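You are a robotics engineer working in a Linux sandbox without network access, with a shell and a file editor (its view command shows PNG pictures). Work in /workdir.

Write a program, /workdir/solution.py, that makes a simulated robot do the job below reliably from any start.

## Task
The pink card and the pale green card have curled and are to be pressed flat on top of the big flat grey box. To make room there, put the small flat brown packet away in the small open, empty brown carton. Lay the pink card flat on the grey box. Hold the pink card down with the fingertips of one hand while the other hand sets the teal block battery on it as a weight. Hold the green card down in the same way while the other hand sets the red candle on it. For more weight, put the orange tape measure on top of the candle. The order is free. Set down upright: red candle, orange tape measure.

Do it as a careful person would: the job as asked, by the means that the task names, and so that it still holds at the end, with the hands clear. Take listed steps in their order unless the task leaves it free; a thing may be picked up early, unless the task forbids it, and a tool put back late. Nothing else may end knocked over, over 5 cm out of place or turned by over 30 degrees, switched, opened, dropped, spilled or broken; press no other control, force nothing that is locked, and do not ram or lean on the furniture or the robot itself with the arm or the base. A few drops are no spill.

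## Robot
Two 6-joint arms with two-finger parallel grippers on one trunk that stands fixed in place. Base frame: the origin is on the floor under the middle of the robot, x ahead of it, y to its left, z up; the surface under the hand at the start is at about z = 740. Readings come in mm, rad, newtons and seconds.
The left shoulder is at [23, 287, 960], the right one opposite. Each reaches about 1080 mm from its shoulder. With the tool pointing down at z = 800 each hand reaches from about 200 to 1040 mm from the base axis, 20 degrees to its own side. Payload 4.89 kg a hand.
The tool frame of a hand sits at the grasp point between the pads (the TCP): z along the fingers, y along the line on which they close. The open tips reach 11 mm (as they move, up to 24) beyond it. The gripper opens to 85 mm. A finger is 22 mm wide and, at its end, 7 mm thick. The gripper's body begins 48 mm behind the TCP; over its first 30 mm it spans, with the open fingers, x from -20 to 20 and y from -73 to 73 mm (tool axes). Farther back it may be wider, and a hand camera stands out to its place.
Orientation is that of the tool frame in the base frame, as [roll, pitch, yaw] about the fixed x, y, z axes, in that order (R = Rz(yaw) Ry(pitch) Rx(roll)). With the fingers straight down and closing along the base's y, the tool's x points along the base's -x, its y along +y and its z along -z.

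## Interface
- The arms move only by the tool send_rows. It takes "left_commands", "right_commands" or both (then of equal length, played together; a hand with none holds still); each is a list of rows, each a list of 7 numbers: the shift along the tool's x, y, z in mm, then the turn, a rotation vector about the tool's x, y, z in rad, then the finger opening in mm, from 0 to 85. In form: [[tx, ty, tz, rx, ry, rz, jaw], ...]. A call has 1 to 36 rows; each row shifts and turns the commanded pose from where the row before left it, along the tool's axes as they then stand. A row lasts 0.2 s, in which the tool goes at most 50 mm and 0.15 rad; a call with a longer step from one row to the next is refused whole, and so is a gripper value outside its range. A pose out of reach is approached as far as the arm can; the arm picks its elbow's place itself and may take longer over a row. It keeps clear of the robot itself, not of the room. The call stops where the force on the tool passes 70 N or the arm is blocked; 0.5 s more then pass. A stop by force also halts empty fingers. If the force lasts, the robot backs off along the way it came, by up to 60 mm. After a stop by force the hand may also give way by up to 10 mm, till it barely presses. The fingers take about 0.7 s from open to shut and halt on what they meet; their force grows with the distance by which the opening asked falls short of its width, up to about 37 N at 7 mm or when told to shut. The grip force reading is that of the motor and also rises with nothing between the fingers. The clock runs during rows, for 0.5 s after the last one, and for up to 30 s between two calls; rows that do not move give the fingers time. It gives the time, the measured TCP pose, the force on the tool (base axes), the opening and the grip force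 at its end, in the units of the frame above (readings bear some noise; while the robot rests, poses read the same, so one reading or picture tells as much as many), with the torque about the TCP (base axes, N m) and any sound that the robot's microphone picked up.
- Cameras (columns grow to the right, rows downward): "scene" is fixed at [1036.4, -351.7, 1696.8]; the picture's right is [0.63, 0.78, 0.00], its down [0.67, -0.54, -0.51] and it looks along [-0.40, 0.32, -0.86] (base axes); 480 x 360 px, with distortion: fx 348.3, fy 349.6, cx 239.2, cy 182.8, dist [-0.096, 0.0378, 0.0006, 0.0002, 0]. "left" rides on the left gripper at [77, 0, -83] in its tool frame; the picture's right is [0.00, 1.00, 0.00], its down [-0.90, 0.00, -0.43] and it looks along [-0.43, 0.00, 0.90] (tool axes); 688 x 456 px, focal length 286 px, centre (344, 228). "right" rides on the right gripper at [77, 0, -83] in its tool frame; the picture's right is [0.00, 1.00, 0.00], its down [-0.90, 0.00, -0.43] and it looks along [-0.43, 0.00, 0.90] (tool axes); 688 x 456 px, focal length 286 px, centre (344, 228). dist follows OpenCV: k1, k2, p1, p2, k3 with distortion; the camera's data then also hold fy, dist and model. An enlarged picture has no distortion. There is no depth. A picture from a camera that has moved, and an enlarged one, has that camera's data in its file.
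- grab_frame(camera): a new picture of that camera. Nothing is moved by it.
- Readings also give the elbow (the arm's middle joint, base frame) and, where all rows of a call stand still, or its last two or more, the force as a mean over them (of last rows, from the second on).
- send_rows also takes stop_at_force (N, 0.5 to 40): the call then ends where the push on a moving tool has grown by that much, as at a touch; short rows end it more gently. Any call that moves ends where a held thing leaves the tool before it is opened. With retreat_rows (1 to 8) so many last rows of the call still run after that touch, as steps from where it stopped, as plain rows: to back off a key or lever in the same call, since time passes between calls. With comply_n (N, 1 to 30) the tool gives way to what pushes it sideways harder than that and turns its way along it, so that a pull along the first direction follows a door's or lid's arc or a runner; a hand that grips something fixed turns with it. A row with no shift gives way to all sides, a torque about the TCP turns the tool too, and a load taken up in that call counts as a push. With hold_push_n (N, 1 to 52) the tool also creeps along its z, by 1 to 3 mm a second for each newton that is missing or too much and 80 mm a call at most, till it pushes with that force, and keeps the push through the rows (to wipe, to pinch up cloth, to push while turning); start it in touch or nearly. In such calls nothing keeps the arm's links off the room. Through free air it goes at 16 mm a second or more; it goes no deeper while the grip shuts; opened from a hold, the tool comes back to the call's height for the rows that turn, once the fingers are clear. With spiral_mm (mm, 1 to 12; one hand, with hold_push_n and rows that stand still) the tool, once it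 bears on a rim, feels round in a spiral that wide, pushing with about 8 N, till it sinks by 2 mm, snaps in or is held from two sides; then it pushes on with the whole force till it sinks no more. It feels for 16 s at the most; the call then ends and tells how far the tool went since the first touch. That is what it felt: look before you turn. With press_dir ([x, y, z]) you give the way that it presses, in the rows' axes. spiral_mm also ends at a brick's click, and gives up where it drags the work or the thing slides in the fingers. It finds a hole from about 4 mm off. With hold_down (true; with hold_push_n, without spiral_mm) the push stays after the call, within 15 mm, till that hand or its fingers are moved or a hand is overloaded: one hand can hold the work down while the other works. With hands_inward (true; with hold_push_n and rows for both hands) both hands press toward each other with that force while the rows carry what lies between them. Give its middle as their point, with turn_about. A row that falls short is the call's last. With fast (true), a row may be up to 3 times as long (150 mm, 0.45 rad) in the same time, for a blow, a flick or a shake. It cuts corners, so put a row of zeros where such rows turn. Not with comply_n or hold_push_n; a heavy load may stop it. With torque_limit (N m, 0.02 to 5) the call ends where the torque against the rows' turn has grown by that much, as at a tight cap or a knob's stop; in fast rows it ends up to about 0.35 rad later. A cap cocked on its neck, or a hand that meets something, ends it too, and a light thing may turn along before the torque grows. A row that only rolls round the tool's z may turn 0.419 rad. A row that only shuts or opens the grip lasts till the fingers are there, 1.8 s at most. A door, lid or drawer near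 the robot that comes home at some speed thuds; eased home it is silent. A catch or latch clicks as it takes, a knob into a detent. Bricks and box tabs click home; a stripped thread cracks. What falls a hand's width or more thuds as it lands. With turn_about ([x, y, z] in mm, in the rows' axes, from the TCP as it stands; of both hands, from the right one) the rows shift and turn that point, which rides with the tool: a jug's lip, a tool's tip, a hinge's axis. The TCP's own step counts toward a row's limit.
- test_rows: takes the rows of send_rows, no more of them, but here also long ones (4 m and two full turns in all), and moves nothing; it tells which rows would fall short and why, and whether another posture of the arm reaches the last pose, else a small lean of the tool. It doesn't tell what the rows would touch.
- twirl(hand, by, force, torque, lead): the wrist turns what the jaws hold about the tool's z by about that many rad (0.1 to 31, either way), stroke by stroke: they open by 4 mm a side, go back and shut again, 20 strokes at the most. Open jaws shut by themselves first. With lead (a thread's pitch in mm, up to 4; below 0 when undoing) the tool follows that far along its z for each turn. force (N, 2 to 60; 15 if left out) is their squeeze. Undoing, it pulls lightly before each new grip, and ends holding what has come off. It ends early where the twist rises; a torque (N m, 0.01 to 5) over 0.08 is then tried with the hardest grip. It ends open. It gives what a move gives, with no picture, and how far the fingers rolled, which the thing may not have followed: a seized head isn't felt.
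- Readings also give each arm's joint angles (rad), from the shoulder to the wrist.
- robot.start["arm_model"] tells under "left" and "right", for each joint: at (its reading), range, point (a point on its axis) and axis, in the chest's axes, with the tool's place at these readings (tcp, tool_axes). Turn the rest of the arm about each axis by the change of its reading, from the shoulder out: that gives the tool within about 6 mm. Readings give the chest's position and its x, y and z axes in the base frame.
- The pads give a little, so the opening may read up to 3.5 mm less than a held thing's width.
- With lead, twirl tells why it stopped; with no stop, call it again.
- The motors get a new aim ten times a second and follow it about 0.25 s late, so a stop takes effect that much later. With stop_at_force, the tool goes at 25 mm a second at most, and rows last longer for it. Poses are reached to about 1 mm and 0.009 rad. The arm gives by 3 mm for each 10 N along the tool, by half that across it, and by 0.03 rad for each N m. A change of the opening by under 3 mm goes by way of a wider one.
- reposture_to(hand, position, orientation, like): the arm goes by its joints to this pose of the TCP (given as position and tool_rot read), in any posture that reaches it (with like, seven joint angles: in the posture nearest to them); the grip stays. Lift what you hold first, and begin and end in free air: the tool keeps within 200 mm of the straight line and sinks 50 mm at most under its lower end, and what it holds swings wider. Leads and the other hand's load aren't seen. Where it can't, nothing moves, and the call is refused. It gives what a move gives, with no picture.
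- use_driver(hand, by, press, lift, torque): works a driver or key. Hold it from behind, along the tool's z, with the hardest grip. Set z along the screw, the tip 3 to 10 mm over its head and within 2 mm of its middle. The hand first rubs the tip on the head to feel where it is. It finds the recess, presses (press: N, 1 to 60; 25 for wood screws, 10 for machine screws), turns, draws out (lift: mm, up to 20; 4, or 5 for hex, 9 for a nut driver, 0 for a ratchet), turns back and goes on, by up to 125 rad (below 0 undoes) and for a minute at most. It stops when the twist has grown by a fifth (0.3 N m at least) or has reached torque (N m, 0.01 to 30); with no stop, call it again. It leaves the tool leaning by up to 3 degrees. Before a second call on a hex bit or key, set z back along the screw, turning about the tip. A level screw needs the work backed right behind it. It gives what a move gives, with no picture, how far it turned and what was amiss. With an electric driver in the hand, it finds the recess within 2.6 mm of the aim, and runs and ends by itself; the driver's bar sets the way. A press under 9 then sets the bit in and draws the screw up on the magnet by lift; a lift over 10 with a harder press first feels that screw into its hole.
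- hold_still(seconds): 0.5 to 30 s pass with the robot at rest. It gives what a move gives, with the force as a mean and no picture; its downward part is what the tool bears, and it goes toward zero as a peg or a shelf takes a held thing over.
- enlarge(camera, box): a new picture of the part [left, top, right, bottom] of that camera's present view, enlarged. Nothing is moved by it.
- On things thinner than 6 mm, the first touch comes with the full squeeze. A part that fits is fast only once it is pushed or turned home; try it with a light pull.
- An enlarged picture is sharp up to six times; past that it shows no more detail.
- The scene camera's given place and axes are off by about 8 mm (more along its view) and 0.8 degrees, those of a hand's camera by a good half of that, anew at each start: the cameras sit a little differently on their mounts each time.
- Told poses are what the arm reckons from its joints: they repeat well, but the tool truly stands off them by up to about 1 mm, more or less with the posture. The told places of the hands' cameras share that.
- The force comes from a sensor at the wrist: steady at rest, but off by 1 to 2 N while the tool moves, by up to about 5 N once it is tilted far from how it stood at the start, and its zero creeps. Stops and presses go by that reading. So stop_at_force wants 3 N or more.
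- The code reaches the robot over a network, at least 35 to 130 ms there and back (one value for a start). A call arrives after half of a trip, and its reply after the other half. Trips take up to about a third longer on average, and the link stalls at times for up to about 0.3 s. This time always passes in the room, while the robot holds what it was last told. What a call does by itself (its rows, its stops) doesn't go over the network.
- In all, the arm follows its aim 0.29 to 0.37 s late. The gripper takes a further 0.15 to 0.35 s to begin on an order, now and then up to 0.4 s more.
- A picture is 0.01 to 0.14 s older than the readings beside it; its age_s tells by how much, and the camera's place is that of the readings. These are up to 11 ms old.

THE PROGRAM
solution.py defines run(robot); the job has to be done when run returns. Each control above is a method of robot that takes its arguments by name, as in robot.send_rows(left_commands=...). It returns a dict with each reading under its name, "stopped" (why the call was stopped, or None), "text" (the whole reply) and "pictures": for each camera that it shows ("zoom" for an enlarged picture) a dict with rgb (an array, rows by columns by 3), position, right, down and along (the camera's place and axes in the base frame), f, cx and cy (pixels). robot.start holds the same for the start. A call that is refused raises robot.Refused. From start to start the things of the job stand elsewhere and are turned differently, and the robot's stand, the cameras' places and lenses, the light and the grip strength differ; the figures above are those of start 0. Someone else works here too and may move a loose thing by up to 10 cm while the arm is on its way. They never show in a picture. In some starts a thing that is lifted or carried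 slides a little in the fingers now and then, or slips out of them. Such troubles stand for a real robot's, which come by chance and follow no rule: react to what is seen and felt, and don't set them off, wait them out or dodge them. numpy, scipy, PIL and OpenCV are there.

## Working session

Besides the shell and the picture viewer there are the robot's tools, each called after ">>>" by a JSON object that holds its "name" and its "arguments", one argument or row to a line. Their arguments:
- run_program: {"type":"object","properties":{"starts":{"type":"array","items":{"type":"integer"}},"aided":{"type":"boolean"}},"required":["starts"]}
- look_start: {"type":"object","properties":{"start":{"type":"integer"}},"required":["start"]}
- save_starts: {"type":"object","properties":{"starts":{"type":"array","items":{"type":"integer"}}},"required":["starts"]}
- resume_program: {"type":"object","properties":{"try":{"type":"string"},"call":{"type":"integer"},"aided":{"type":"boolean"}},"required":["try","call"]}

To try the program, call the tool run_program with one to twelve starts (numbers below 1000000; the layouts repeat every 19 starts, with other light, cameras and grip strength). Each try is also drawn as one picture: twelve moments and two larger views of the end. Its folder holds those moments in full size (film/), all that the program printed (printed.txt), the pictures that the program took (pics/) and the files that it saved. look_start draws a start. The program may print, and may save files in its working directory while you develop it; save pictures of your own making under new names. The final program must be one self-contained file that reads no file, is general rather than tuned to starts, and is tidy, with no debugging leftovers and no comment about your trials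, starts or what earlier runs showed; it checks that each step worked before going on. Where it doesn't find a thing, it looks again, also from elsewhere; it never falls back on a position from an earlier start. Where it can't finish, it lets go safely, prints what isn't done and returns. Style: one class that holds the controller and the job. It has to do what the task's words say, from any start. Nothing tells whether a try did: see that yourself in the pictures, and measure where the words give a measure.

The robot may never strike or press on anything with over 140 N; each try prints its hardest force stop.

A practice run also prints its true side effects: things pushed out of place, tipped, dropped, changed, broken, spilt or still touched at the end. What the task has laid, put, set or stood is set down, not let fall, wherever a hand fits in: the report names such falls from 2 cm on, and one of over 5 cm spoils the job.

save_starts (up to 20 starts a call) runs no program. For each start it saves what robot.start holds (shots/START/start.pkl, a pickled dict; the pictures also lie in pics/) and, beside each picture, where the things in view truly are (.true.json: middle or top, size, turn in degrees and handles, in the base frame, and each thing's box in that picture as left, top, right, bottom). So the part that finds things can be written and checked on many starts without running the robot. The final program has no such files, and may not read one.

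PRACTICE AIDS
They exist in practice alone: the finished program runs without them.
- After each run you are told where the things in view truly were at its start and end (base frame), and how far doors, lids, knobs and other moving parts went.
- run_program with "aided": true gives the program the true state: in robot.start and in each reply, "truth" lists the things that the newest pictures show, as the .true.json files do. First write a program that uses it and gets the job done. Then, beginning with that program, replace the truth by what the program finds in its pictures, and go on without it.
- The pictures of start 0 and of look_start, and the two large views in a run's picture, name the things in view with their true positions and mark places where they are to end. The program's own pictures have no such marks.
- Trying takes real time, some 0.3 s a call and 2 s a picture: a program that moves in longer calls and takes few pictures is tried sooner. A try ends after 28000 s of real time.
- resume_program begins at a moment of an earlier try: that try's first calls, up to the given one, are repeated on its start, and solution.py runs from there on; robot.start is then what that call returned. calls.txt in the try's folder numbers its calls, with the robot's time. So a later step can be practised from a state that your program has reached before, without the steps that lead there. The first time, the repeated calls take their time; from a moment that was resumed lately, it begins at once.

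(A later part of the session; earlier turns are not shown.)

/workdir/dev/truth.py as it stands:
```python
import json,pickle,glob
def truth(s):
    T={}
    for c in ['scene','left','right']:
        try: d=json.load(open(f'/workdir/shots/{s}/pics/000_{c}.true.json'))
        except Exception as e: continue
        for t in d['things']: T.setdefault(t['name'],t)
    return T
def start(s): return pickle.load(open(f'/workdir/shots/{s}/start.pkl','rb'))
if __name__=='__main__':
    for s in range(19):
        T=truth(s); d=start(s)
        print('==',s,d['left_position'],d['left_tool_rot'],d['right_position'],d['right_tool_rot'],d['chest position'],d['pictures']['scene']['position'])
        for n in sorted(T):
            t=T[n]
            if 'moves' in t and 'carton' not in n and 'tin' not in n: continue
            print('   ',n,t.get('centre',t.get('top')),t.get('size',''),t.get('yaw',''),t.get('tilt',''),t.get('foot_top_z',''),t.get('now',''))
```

View /workdir/dev/a.png

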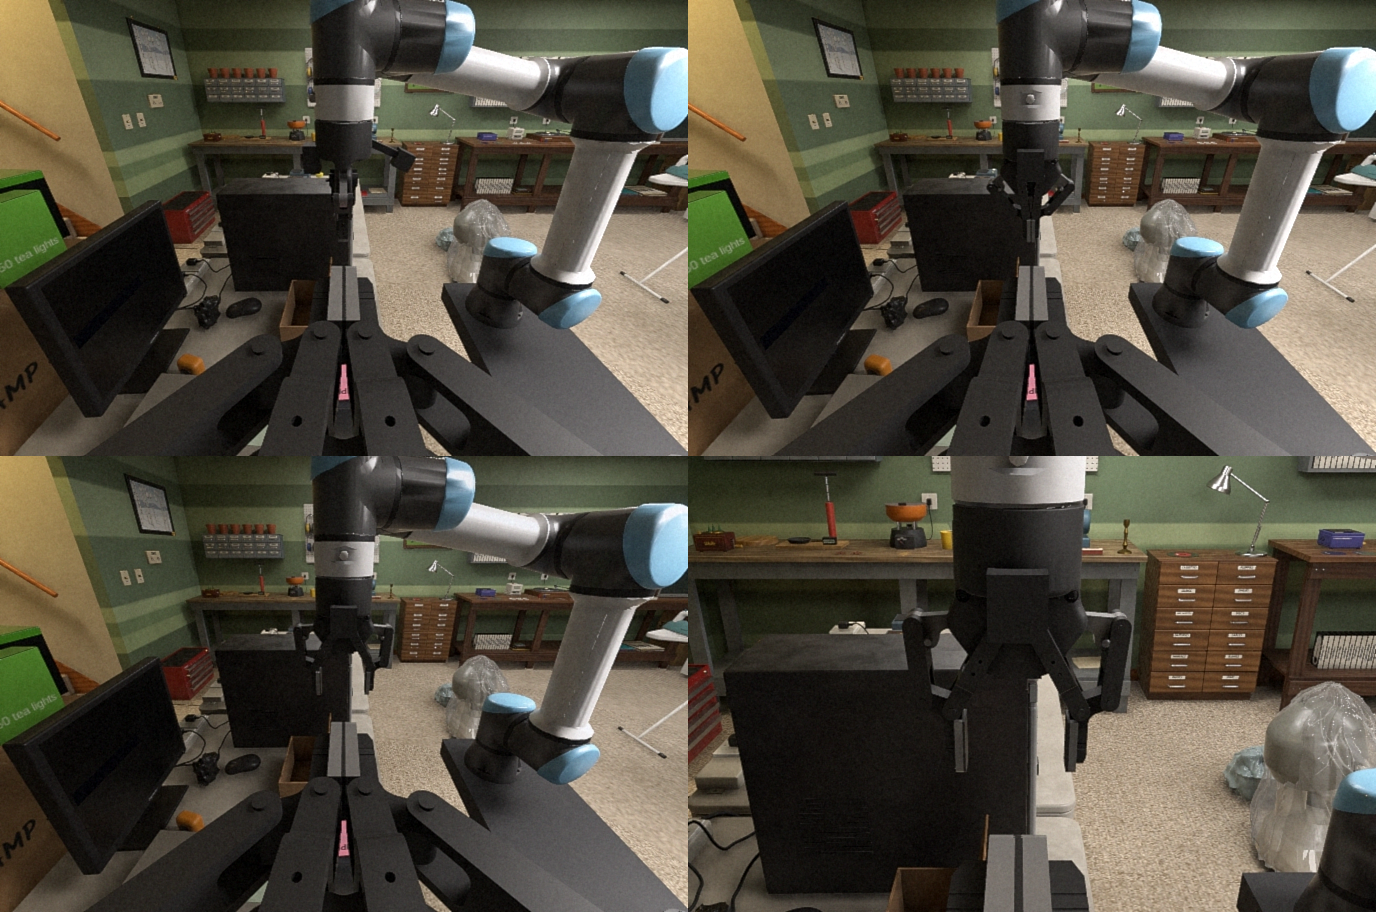

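View /workdir/dev/b.png

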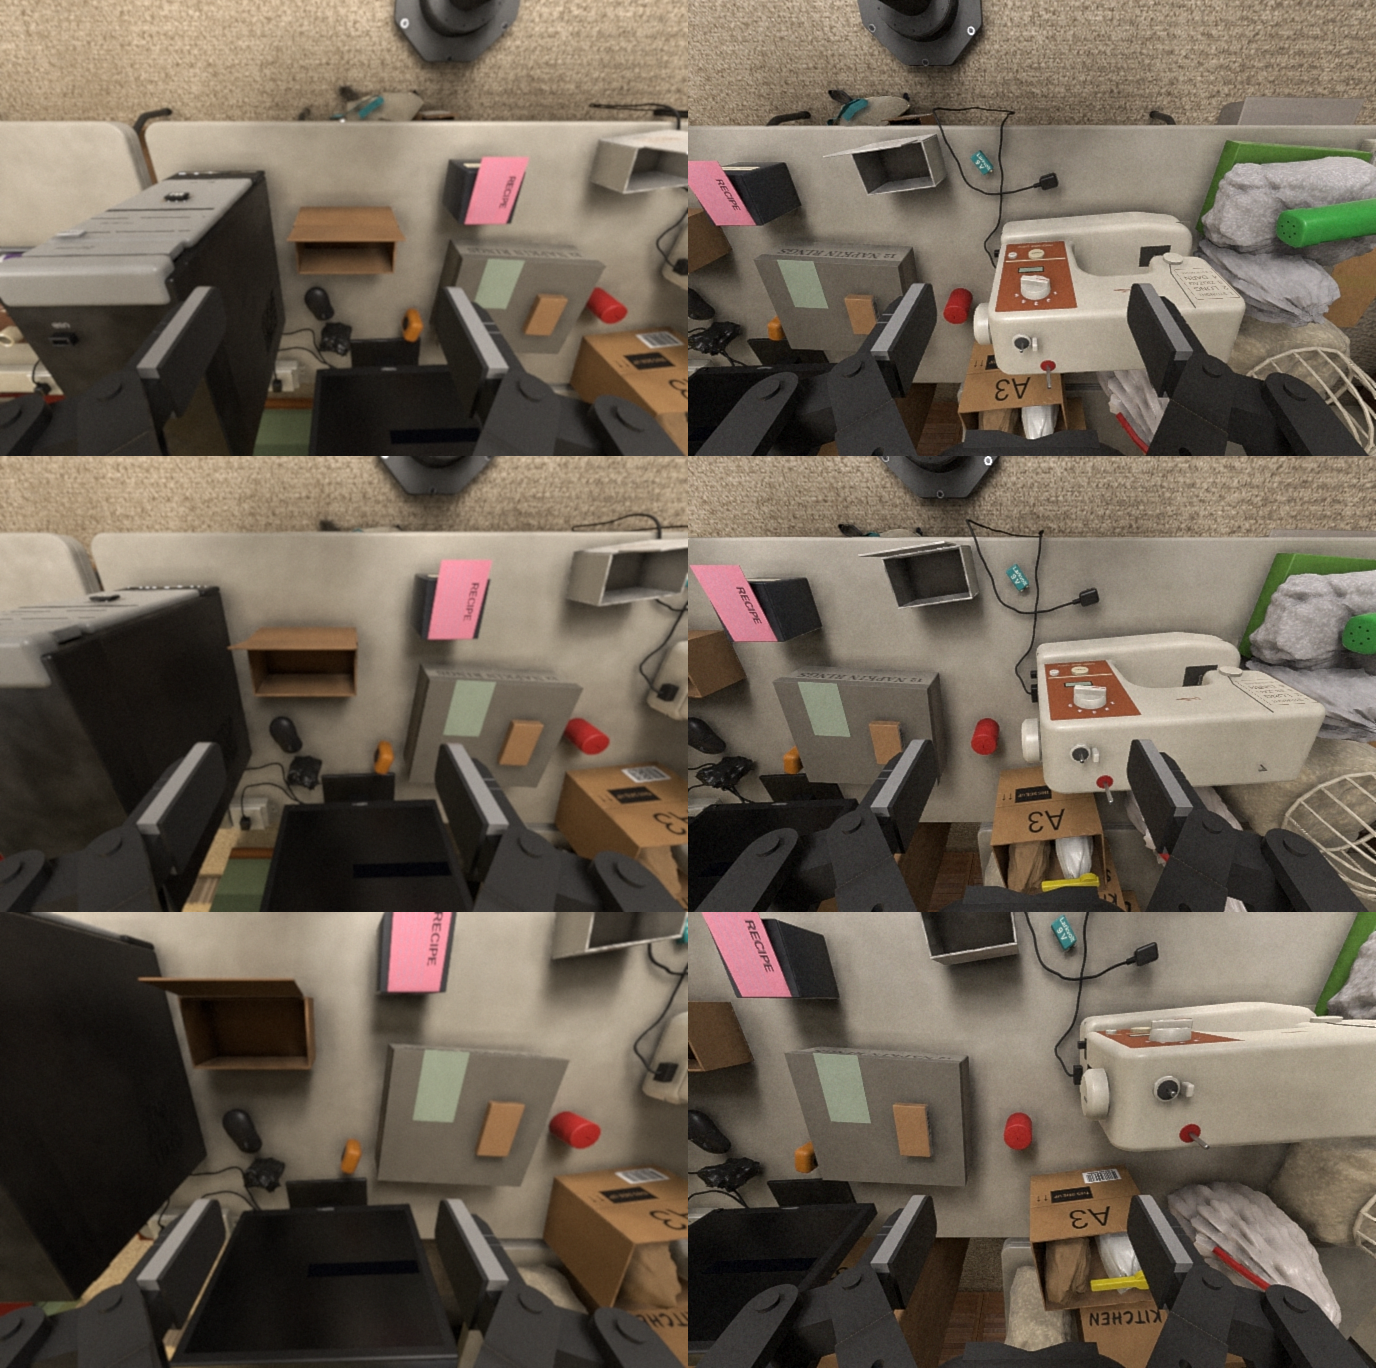

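```bash
cd /workdir; cat > dev/rect.py <<'E'
import json,numpy as np,cv2
def load(p):
    d=json.load(open(p+'.json')); d={k:np.array(v) if isinstance(v,list) else v for k,v in d.items()}
    d['rgb']=cv2.imread(p+'.png')[:,:,::-1].copy(); return d
def proj(c,P):
    d=P-c['position']; z=d@c['along']
    return np.stack([c['cx']+c['f']*(d@c['right'])/z,c['cy']+c['f']*(d@c['down'])/z],-1)
if __name__=='__main__':
    out=[]
    for n in ['023_left','026_left','030_zoom']:
        c=load('runs/002_start0/pics/'+n)
        u,v=np.meshgrid(np.arange(-120,120,.5),np.arange(330,-50,-.5))
        P=np.stack([500-u,np.full_like(u,-150),1200+v],-1)
        uv=proj(c,P).astype(np.float32)-.5
        im=cv2.remap(c['rgb'],uv[...,0],uv[...,1],cv2.INTER_CUBIC)
        im=(255*(im/255)**.55).astype(np.uint8)
        for a in range(-120,120,20):
            im[::4,(a+120)*2]=(0,255,255) if a else (255,0,0)
        for a in range(-40,330,20):
            im[(330-a)*2,::4]=(0,255,255) if a else (255,0,0)
            cv2.putText(im,str(a),(0,(330-a)*2),0,.4,(255,255,0))
        out.append(im)
    cv2.imwrite('dev/a.png',np.hstack(out)[:,:,::-1])
E
python3 dev/rect.py
```

```text
(no output)
```

View /workdir/dev/a.png

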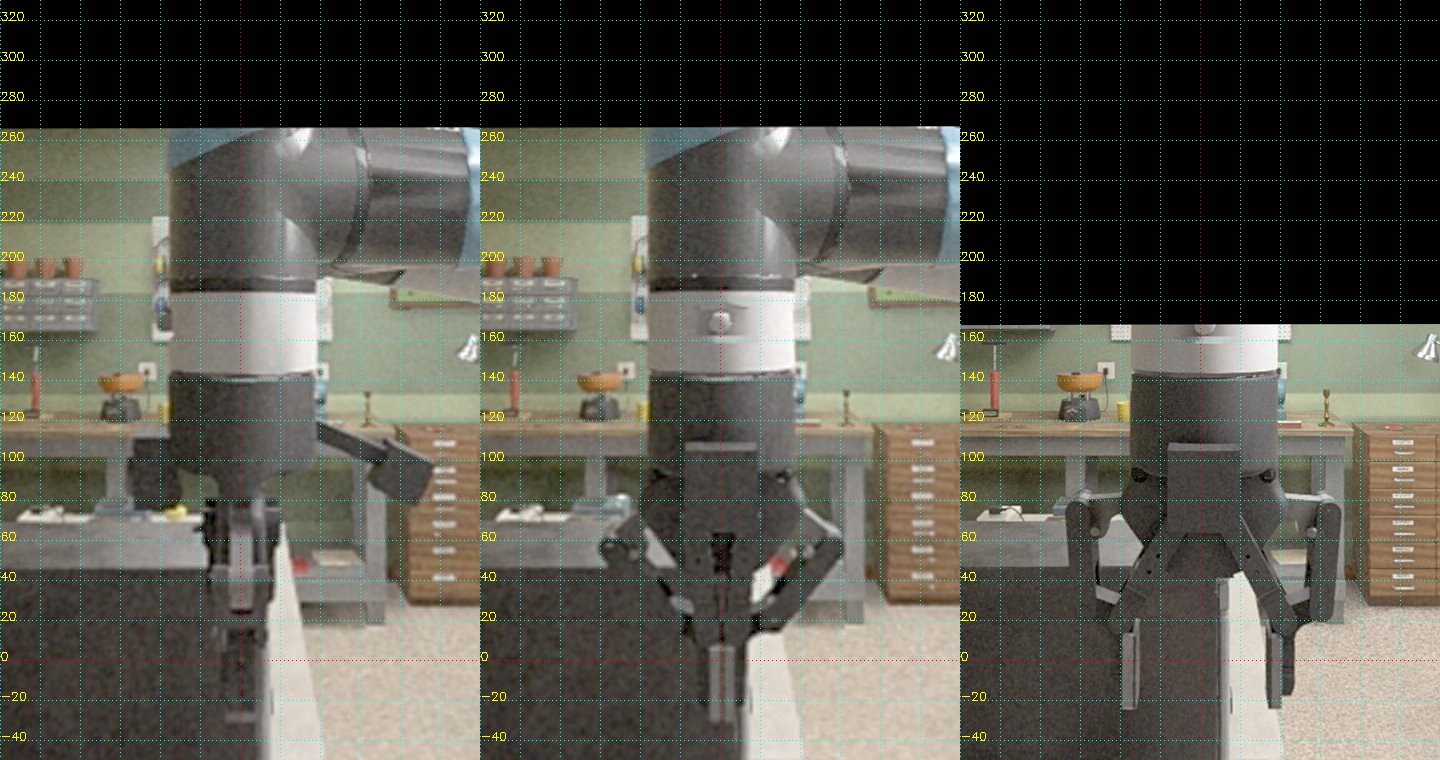

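```bash
cd /workdir; cat > dev/st1.py <<'E'
import sys,time; sys.path.insert(0,'dev')
from rect import *
def K(c,s): return np.array([[c['f']*s,0,c['cx']*s-.5],[0,c['f']*s,c['cy']*s-.5],[0,0,1]])
def A(c): return np.stack([c['right'],c['down'],c['along']])
def prep(c,s):
    g=cv2.resize(c['rgb'].astype(np.float32).mean(2),None,fx=s,fy=s,interpolation=cv2.INTER_AREA)
    return np.sqrt(g+4)
def fingers(sh):
    m=np.zeros((456,688),np.uint8)
    P=np.array([(0,385),(100,368),(135,345),(190,278),(215,278),(235,320),(225,350),(190,420),(344,420),(344,456),(0,456)])
    cv2.fillPoly(m,[P],1); m|=m[:,::-1]
    return cv2.resize(m,sh[::-1],interpolation=cv2.INTER_NEAREST)>0
def sweep(ref,others,s=.5,n=110,win=5):
    g=prep(ref,s); H,W=g.shape; fm=fingers(g.shape)
    inv=np.linspace(1/1500,1/140,n)
    b=lambda a: cv2.blur(a,(win,win))
    gm=b(g); gv=b(g*g)-gm*gm
    vol=np.zeros((n,H,W),np.float32); cnt=np.zeros((n,H,W),np.float32)
    for o in others:
        h=prep(o,s); ok=cv2.erode((~fm).astype(np.uint8),np.ones((win,win)),borderValue=0,borderType=cv2.BORDER_CONSTANT)
        R=A(o)@A(ref).T; t=A(o)@(ref['position']-o['position'])
        for i,w in enumerate(inv):
            M=K(o,s)@(R+np.outer(t,[0,0,w]))@np.linalg.inv(K(ref,s))
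            a=cv2.warpPerspective(h,M,(W,H),flags=cv2.INTER_LINEAR|cv2.WARP_INVERSE_MAP)
            v=cv2.warpPerspective(ok,M,(W,H),flags=cv2.INTER_NEAREST|cv2.WARP_INVERSE_MAP)
            am=b(a); av=b(a*a)-am*am
            ncc=(2*(b(a*g)-am*gm))/(av+gv+.02)
            vol[i]+=ncc*v; cnt[i]+=v
    sc=vol/np.maximum(cnt,2)
    k=sc.argmax(0); best=sc.max(0)
    far=np.abs(np.arange(n)[:,None,None]-k)>3
    second=np.where(far,sc,-1).max(0)
    good=(best>.75)&(best-second>.12)&~fm&(k>0)&(k<n-1)
    v,u=np.nonzero(good); kk=k[good]
    l,m,r=sc[kk-1,v,u],sc[kk,v,u],sc[kk+1,v,u]
    w=inv[kk]+(inv[1]-inv[0])*.5*(l-r)/(l-2*m+r-1e-6)
    P=ref['position']+(np.stack([u,v,np.ones_like(u)],1)@np.linalg.inv(K(ref,s)).T/w[:,None])@A(ref)
    return P,u,v
if __name__=='__main__':
    d='runs/002_start0/pics/'
    sets=[[load(d+f'{i:03d}_left') for i in (3,7,10,13,16,19)],[load(d+f'{i:03d}_right') for i in (4,8,11,14,17,20)]]
    PP=[];ims=[]
    for S in sets:
        for i,c in enumerate(S):
            o=sorted([x for x in S if x is not c],key=lambda x:np.linalg.norm(x['position']-c['position']))[:3]
            t=time.time();P,u,v=sweep(c,o);print(len(P),time.time()-t)
            PP.append(P)
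            im=cv2.resize(c['rgb'][:,:,::-1],None,fx=.5,fy=.5)//2
            im[v,u]=cv2.applyColorMap(np.clip((P[:,2]-700)/450*255,0,255).astype(np.uint8)[:,None],cv2.COLORMAP_TURBO)[:,0]
            ims.append(im)
    cv2.imwrite('dev/a.png',np.vstack([np.hstack(ims[i:i+4]) for i in (0,4,8)]))
    P=np.vstack(PP); P=P[(P[:,2]>750)]; P=P[np.argsort(P[:,2])]
    im=np.zeros((600,1000,3),np.uint8)
    r=((1300-P[:,0])/2).astype(int); c=((1000-P[:,1])/2).astype(int); ok=(r>=0)&(r<600)&(c>=0)&(c<1000)
    im[r[ok],c[ok]]=cv2.applyColorMap(np.clip((P[ok,2]-700)/450*255,0,255).astype(np.uint8)[:,None],cv2.COLORMAP_TURBO)[:,0]
    cv2.imwrite('dev/b.png',im)
E
python3 dev/st1.py
```

```text
15085 0.6064853668212891
15847 0.4320073127746582
16529 0.4301798343658447
19169 0.42629313468933105
18129 0.42077183723449707
14420 0.5483765602111816
14153 0.4698357582092285
15781 0.4763603210449219
13869 0.4889554977416992
14660 0.5020346641540527
14934 0.6603043079376221
12502 0.4891030788421631
```

View /workdir/dev/a.png

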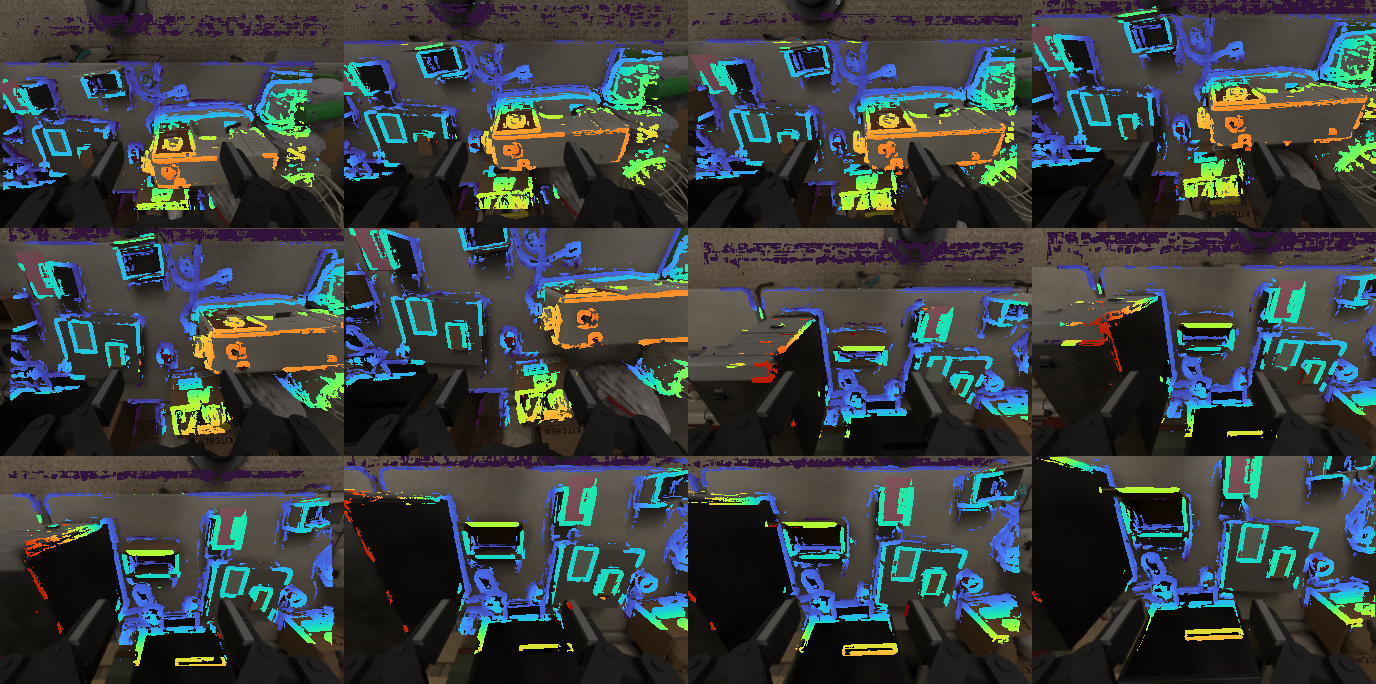

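View /workdir/dev/b.png

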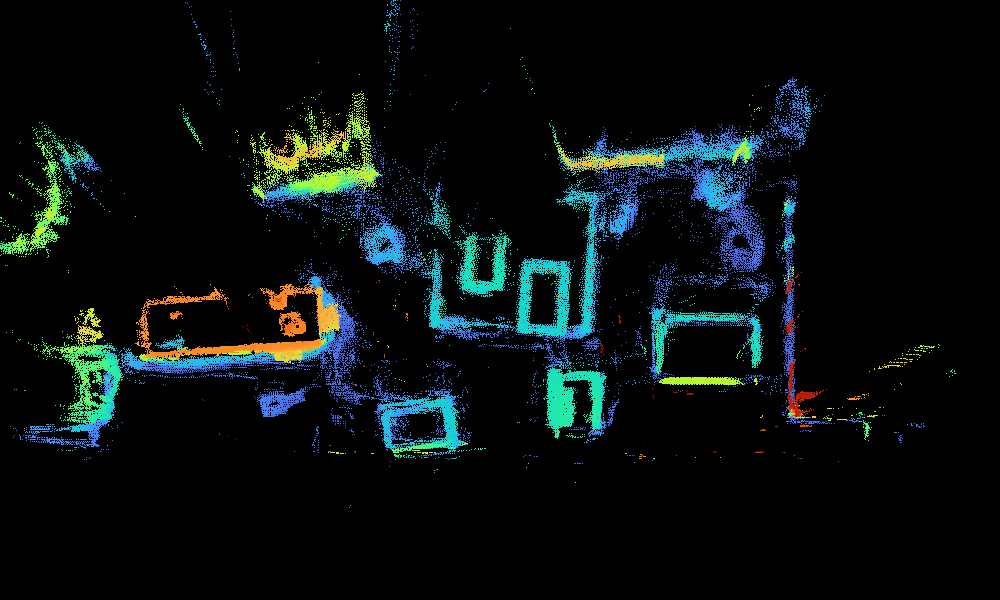

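```bash
cd /workdir; python3 - <<'E'
import sys; sys.path.insert(0,'dev')
from truth import *
for s in range(19):
    d=start(s)
    print(s,[(c,round(p['f'],1),p['cx'],p['cy'],p['rgb'].shape[:2],p.get('dist') is not None) for c,p in d['pictures'].items()])
E
cat > dev/explore2.py <<'E'
import numpy as np, time, cv2
from scipy.spatial.transform import Rotation
SIDE={'left':1,'right':-1}
def turn(axis, angle):
    angle=np.asarray(angle,float); T=np.zeros(angle.shape+(4,4))+np.eye(4)
    i,j=(axis+1)%3,(axis+2)%3
    T[...,i,i]=T[...,j,j]=np.cos(angle); T[...,j,i]=np.sin(angle); T[...,i,j]=-np.sin(angle)
    return T
def shift(x=0,y=0,z=0):
    v=np.stack(np.broadcast_arrays(x,y,z),-1); T=np.zeros(v.shape[:-1]+(4,4))+np.eye(4); T[...,:3,3]=v
    return T
DOWN=np.diag([-1.,1,-1,1])
def fk(h,q):
    s=SIDE[h]; q=np.moveaxis(np.asarray(q,float),-1,0)
    up=shift(60,420*s,960)@turn(2,-s*q[0])@turn(1,q[1])
    fo=up@shift(z=425)@turn(1,q[2]); wr=fo@shift(0,-134*s,392)@turn(1,-q[3])
    return wr@shift(100)@turn(0,s*(q[4]-np.pi/2))@turn(2,s*q[5])@DOWN@shift(z=242)
def ik(h,T,flip=False):
    s=SIDE[h]; w=T[...,:3,3]-242*T[...,:3,2]-[60,420*s,960]
    rho=np.hypot(w[...,0],w[...,1]); a=np.arctan2(w[...,1],w[...,0])+s*np.arcsin(134/rho); r=np.sqrt(rho**2-134**2)
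    M=turn(2,-a)@T@DOWN; k=-1 if flip else 1
    sig=np.arctan2(k*M[...,0,2],k*M[...,2,2]); q5=k*np.arccos(s*M[...,1,2]); q6=s*np.arctan2(k*M[...,1,0],k*M[...,1,1])
    u,v=r-100*np.cos(sig),w[...,2]+100*np.sin(sig)
    q3=np.arccos((u*u+v*v-425**2-392**2)/(2*425*392)); q2=np.arctan2(u,v)-np.arctan2(392*np.sin(q3),425+392*np.cos(q3))
    q4=(q2+q3-sig+1.3)%(2*np.pi)-1.3
    return np.stack([-s*a,q2,q3,q4,q5,q6],-1)
def joints(r,h): return np.delete(r[h+'_joint angles'],2)
def pose(r,h):
    T=shift(*r[h+'_position']); T[:3,:3]=Rotation.from_euler('xyz',r[h+'_tool_rot']).as_matrix(); return T
def rows(T0,Ts,jaw):
    D=np.linalg.inv(np.concatenate([T0[None],Ts[:-1]]))@Ts
    return np.c_[D[:,:3,3],Rotation.from_matrix(D[:,:3,:3]).as_rotvec(),np.full(len(D),jaw)]
def run(robot):
    st={'r':robot.start}
    def go(jaw=85,**goals):
        for n in range(1,37):
            R={h:rows(pose(st['r'],h),fk(h,np.linspace(joints(st['r'],h),q,n+1)[1:]),jaw) for h,q in goals.items()}
            if all(np.linalg.norm(x[:,:3],axis=1).max()<49 and np.linalg.norm(x[:,3:6],axis=1).max()<.148 for x in R.values()): break
        t=time.time()
        r=st['r']=robot.send_rows(**{h+'_commands':x.tolist() for h,x in R.items()})
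        print('n',n,'real',round(time.time()-t,2),r['time'],r['stopped'],[np.round(joints(r,h)-q,3) for h,q in goals.items()])
    c=robot.start['pictures']['scene']
    hsv=cv2.cvtColor(c['rgb'],cv2.COLOR_RGB2HSV)
    m=((hsv[...,0]>155)&(hsv[...,0]<177)&(hsv[...,1]>60)&(hsv[...,1]<170)&(hsv[...,2]>110))
    v,u=np.median(np.nonzero(m),axis=1)
    d=c['along']+c['right']*(u-c['cx'])/c['f']+c['down']*(v-c['cy'])/c['f']
    P=c['position']+d*(850-c['position'][2])/d[2]; print('pink',P)
    y0=P[1]+100; x0=P[0]-435
    go(**{h:ik(h,shift(z=1250-st['r'][h+'_position'][2])@pose(st['r'],h)) for h in SIDE})
    for x,y,z,pitch,yaw in [(480,230,1300,0,0),(420,320,1320,0,-20),(500,400,1300,0,20),(450,500,1320,0,-20),(540,570,1300,10,10),(660,540,1320,25,0),(720,440,1300,25,-25),(660,340,1320,25,20),(740,260,1300,25,-15),(660,200,1260,10,-30)]:
        g={}
        for h,s in SIDE.items():
            p=np.array([x+x0*.6,s*y+.7*y0,z])
            for k in np.arange(1,0,-.03):
                b=np.array([300,420*s,z])
                q=ik(h,shift(*(b+k*(p-b)))@turn(2,s*np.radians(yaw))@turn(1,-np.radians(pitch))@DOWN)
                if q[2]>.45: break
            g[h]=q
        go(**g)
        robot.grab_frame(camera='left'); robot.grab_frame(camera='right')
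E
python3 - <<'E'
import sys; sys.path.insert(0,'/workdir/dev')
from truth import *
from explore2 import *
np.set_printoptions(precision=3,suppress=True)
for s in (0,8):
  d=start(s)
  for h in SIDE:
    q=joints(d,h); print(fk(h,q)[:3,3]-pose(d,h)[:3,3], ik(h,pose(d,h))-q, ik(h,pose(d,h),True), np.abs(fk(h,ik(h,pose(d,h),True))-pose(d,h)).max())
print(fk('left',[-0.248, 0.07, 1.459, -0.042, 0.253, 0.0]))
class F:
    def __init__(s,n): s.start=start(n); s.r=dict(s.start)
    def grab_frame(s,camera): pass
    def send_rows(s,**k):
        r=dict(s.r)
        for c,R in k.items():
            h=c.split('_')[0]; T=pose(r,h)
            for w in R:
                D=shift(*w[:3]); D[:3,:3]=Rotation.from_rotvec(w[3:6]).as_matrix(); T=T@D
            r[h+'_position']=T[:3,3]; r[h+'_tool_rot']=Rotation.from_matrix(T[:3,:3]).as_euler('xyz'); r[h+'_joint angles']=np.insert(ik(h,T),2,0)
            print(h,T[:3,3].round(),ik(h,T))
        s.r=r; return r
run(F(8))
E
cp dev/explore2.py solution.py
```

```text
0 [('scene', 348.3, 239.2, 182.8, (360, 480), True), ('right', 285.5, 344.0, 228.0, (456, 688), False), ('left', 285.5, 344.0, 228.0, (456, 688), False)]
1 [('scene', 410.7, 239.2, 182.8, (360, 480), True), ('right', 285.5, 344.0, 228.0, (456, 688), False), ('left', 285.5, 344.0, 228.0, (456, 688), False)]
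2 [('scene', 355.9, 239.2, 182.8, (360, 480), True), ('right', 285.5, 344.0, 228.0, (456, 688), False), ('left', 285.5, 344.0, 228.0, (456, 688), False)]
3 [('scene', 351.3, 239.2, 182.8, (360, 480), True), ('right', 285.5, 344.0, 228.0, (456, 688), False), ('left', 285.5, 344.0, 228.0, (456, 688), False)]
4 [('scene', 380.5, 239.2, 182.8, (360, 480), True), ('right', 285.5, 344.0, 228.0, (456, 688), False), ('left', 285.5, 344.0, 228.0, (456, 688), False)]
5 [('scene', 328.7, 239.2, 182.8, (360, 480), True), ('right', 285.5, 344.0, 228.0, (456, 688), False), ('left', 285.5, 344.0, 228.0, (456, 688), False)]
6 [('scene', 439.9, 239.2, 182.8, (360, 480), True), ('right', 285.5, 344.0, 228.0, (456, 688), False), ('left', 285.5, 344.0, 228.0, (456, 688), False)]
7 [('scene', 375.1, 239.2, 182.8, (360, 480), True), ('right', 285.5, 344.0, 228.0, (456, 688), False), ('left', 285.5, 344.0, 228.0, (456, 688), False)]
8 [('scene', 352.0, 239.2, 182.8, (360, 480), True), ('right', 285.5, 344.0, 228.0, (456, 688), False), ('left', 285.5, 344.0, 228.0, (456, 688), False)]
9 [('scene', 361.9, 239.2, 182.8, (360, 480), True), ('right', 285.5, 344.0, 228.0, (456, 688), False), ('left', 285.5, 344.0, 228.0, (456, 688), False)]
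10 [('scene', 314.5, 239.2, 182.8, (360, 480), True), ('right', 285.5, 344.0, 228.0, (456, 688), False), ('left', 285.5, 344.0, 228.0, (456, 688), False)]
11 [('scene', 294.9, 239.2, 182.8, (360, 480), True), ('right', 285.5, 344.0, 228.0, (456, 688), False), ('left', 285.5, 344.0, 228.0, (456, 688), False)]
12 [('scene', 414.5, 239.2, 182.8, (360, 480), True), ('right', 285.5, 344.0, 228.0, (456, 688), False), ('left', 285.5, 344.0, 228.0, (456, 688), False)]
13 [('scene', 346.3, 239.2, 182.8, (360, 480), True), ('right', 285.5, 344.0, 228.0, (456, 688), False), ('left', 285.5, 344.0, 228.0, (456, 688), False)]
14 [('scene', 326.5, 239.2, 182.8, (360, 480), True), ('right', 285.5, 344.0, 228.0, (456, 688), False), ('left', 285.5, 344.0, 228.0, (456, 688), False)]
15 [('scene', 359.2, 239.2, 182.8, (360, 480), True), ('right', 285.5, 344.0, 228.0, (456, 688), False), ('left', 285.5, 344.0, 228.0, (456, 688), False)]
16 [('scene', 360.4, 239.2, 182.8, (360, 480), True), ('right', 285.5, 344.0, 228.0, (456, 688), False), ('left', 285.5, 344.0, 228.0, (456, 688), False)]
17 [('scene', 329.5, 239.2, 182.8, (360, 480), True), ('right', 285.5, 344.0, 228.0, (456, 688), False), ('left', 285.5, 344.0, 228.0, (456, 688), False)]
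18 [('scene', 405.4, 239.2, 182.8, (360, 480), True), ('right', 285.5, 344.0, 228.0, (456, 688), False), ('left', 285.5, 344.0, 228.0, (456, 688), False)]
[ 0.023  0.718 -0.337] [ 0.001  0.001 -0.002 -0.001 -0.001  0.001] [ 0.273  0.643  0.706  4.491 -1.57  -2.869] 1.4210854715202004e-13
[ 0.066  0.587 -0.161] [-0.001 -0.    -0.001 -0.001  0.     0.002] [-0.121  0.702  0.813  4.658 -1.574  3.021] 2.2737367544323206e-13
[0.184 0.063 0.33 ] [ 0.     0.     0.001 -0.     0.     0.001] [-0.503  0.187  1.502  4.831 -1.571  2.639] 2.2737367544323206e-13
[0.523 0.178 0.814] [ 0.     0.     0.001 -0.001 -0.001 -0.002] [ 0.745  0.734  0.577  4.453 -1.57  -2.397] 5.684341886080802e-14
[[   0.      -1.      -0.005  500.154]
 [   0.       0.005   -1.     151.533]
 [   1.       0.       0.    1300.351]
 [   0.       0.       0.       1.   ]]
pink [433.049 304.734 850.   ]
left [ 447.  480. 1250.] [-0.503 -0.249  1.508  1.26   1.571 -0.502]
right [ 383.   61. 1250.] [0.745 0.212 1.057 1.269 1.57  0.745]
n 4 real 0.0 0.0 None [array([ 0.,  0., -0., -0.,  0.,  0.]), array([0., 0., 0., 0., 0., 0.])]
left [ 479.  513. 1300.] [-0.537 -0.118  1.269  1.15   1.571 -0.537]
right [ 479.   53. 1300.] [0.633 0.433 0.614 1.047 1.571 0.633]
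n 3 real 0.0 0.0 None [array([ 0., -0.,  0.,  0.,  0.,  0.]), array([ 0.,  0., -0., -0.,  0.,  0.])]
left [ 419.  603. 1320.] [-0.811 -0.158  1.245  1.087  1.571 -1.16 ]
right [ 419.  -37. 1320.] [0.56  0.142 0.948 1.09  1.571 0.211]
n 3 real 0.0 0.0 None [array([0., 0., 0., 0., 0., 0.]), array([0., 0., 0., 0., 0., 0.])]
left [ 499.  683. 1300.] [-0.805  0.083  1.071  1.155  1.571 -0.456]
right [ 499. -117. 1300.] [0.351 0.139 1.008 1.147 1.571 0.7  ]
n 5 real 0.0 0.0 None [array([ 0.,  0., -0.,  0.,  0., -0.]), array([-0.,  0.,  0.,  0.,  0., -0.])]
left [ 449.  783. 1320.] [-1.006  0.161  0.926  1.087  1.571 -1.355]
right [ 449. -217. 1320.] [ 0.171 -0.074  1.173  1.099  1.571 -0.178]
n 5 real 0.0 0.0 None [array([ 0.,  0., -0., -0.,  0.,  0.]), array([0., 0., 0., 0., 0., 0.])]
left [ 539.  853. 1300.] [-0.993  0.338  0.797  1.255  1.444 -0.811]
right [ 539. -287. 1300.] [ 0.015 -0.062  1.275  1.385  1.604  0.187]
n 4 real 0.0 0.0 None [array([ 0., -0.,  0.,  0.,  0.,  0.]), array([-0., -0.,  0.,  0.,  0., -0.])]
left [ 659.  823. 1320.] [-0.893  0.419  0.722  1.426  1.235 -0.845]
right [ 659. -257. 1320.] [0.059 0.093 1.183 1.711 1.596 0.053]
n 3 real 0.0 0.0 None [array([-0.,  0., -0., -0., -0., -0.]), array([-0.,  0., -0., -0.,  0., -0.])]
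left [ 719.  723. 1300.] [-0.753  0.479  0.656  1.308  1.168 -1.154]
right [ 719. -157. 1300.] [ 0.148  0.3    0.98   1.7    1.45  -0.262]
n 3 real 0.0 0.0 None [array([-0.,  0.,  0.,  0.,  0., -0.]), array([ 0.,  0., -0., -0.,  0.,  0.])]
left [ 659.  623. 1320.] [-0.579  0.112  1.16   1.698  1.474 -0.209]
right [ 659.  -57. 1320.] [0.46  0.424 0.723 1.458 1.881 0.759]
n 6 real 0.0 0.0 None [array([ 0.,  0., -0.,  0.,  0.,  0.]), array([-0.,  0., -0., -0.,  0., -0.])]
left [ 739.  543. 1300.] [-0.478  0.275  0.991  1.597  1.282 -0.691]
right [ 726.   10. 1300.] [0.425 0.589 0.55  1.57  1.639 0.148]
n 5 real 0.0 0.0 None [array([ 0.,  0., -0.,  0.,  0.,  0.]), array([ 0., -0.,  0.,  0.,  0., -0.])]
left [ 659.  483. 1260.] [-0.387  0.182  1.105  1.395  1.433 -0.903]
right [ 637.   53. 1260.] [ 0.505  0.602  0.518  1.295  1.568 -0.018]
n 3 real 0.0 0.0 None [array([-0., -0.,  0.,  0.,  0.,  0.]), array([ 0., -0.,  0.,  0.,  0.,  0.])]
/workdir/dev/explore2.py:24: RuntimeWarning: invalid value encountered in arccos
  q3=np.arccos((u*u+v*v-425**2-392**2)/(2*425*392)); q2=np.arctan2(u,v)-np.arctan2(392*np.sin(q3),425+392*np.cos(q3))
```

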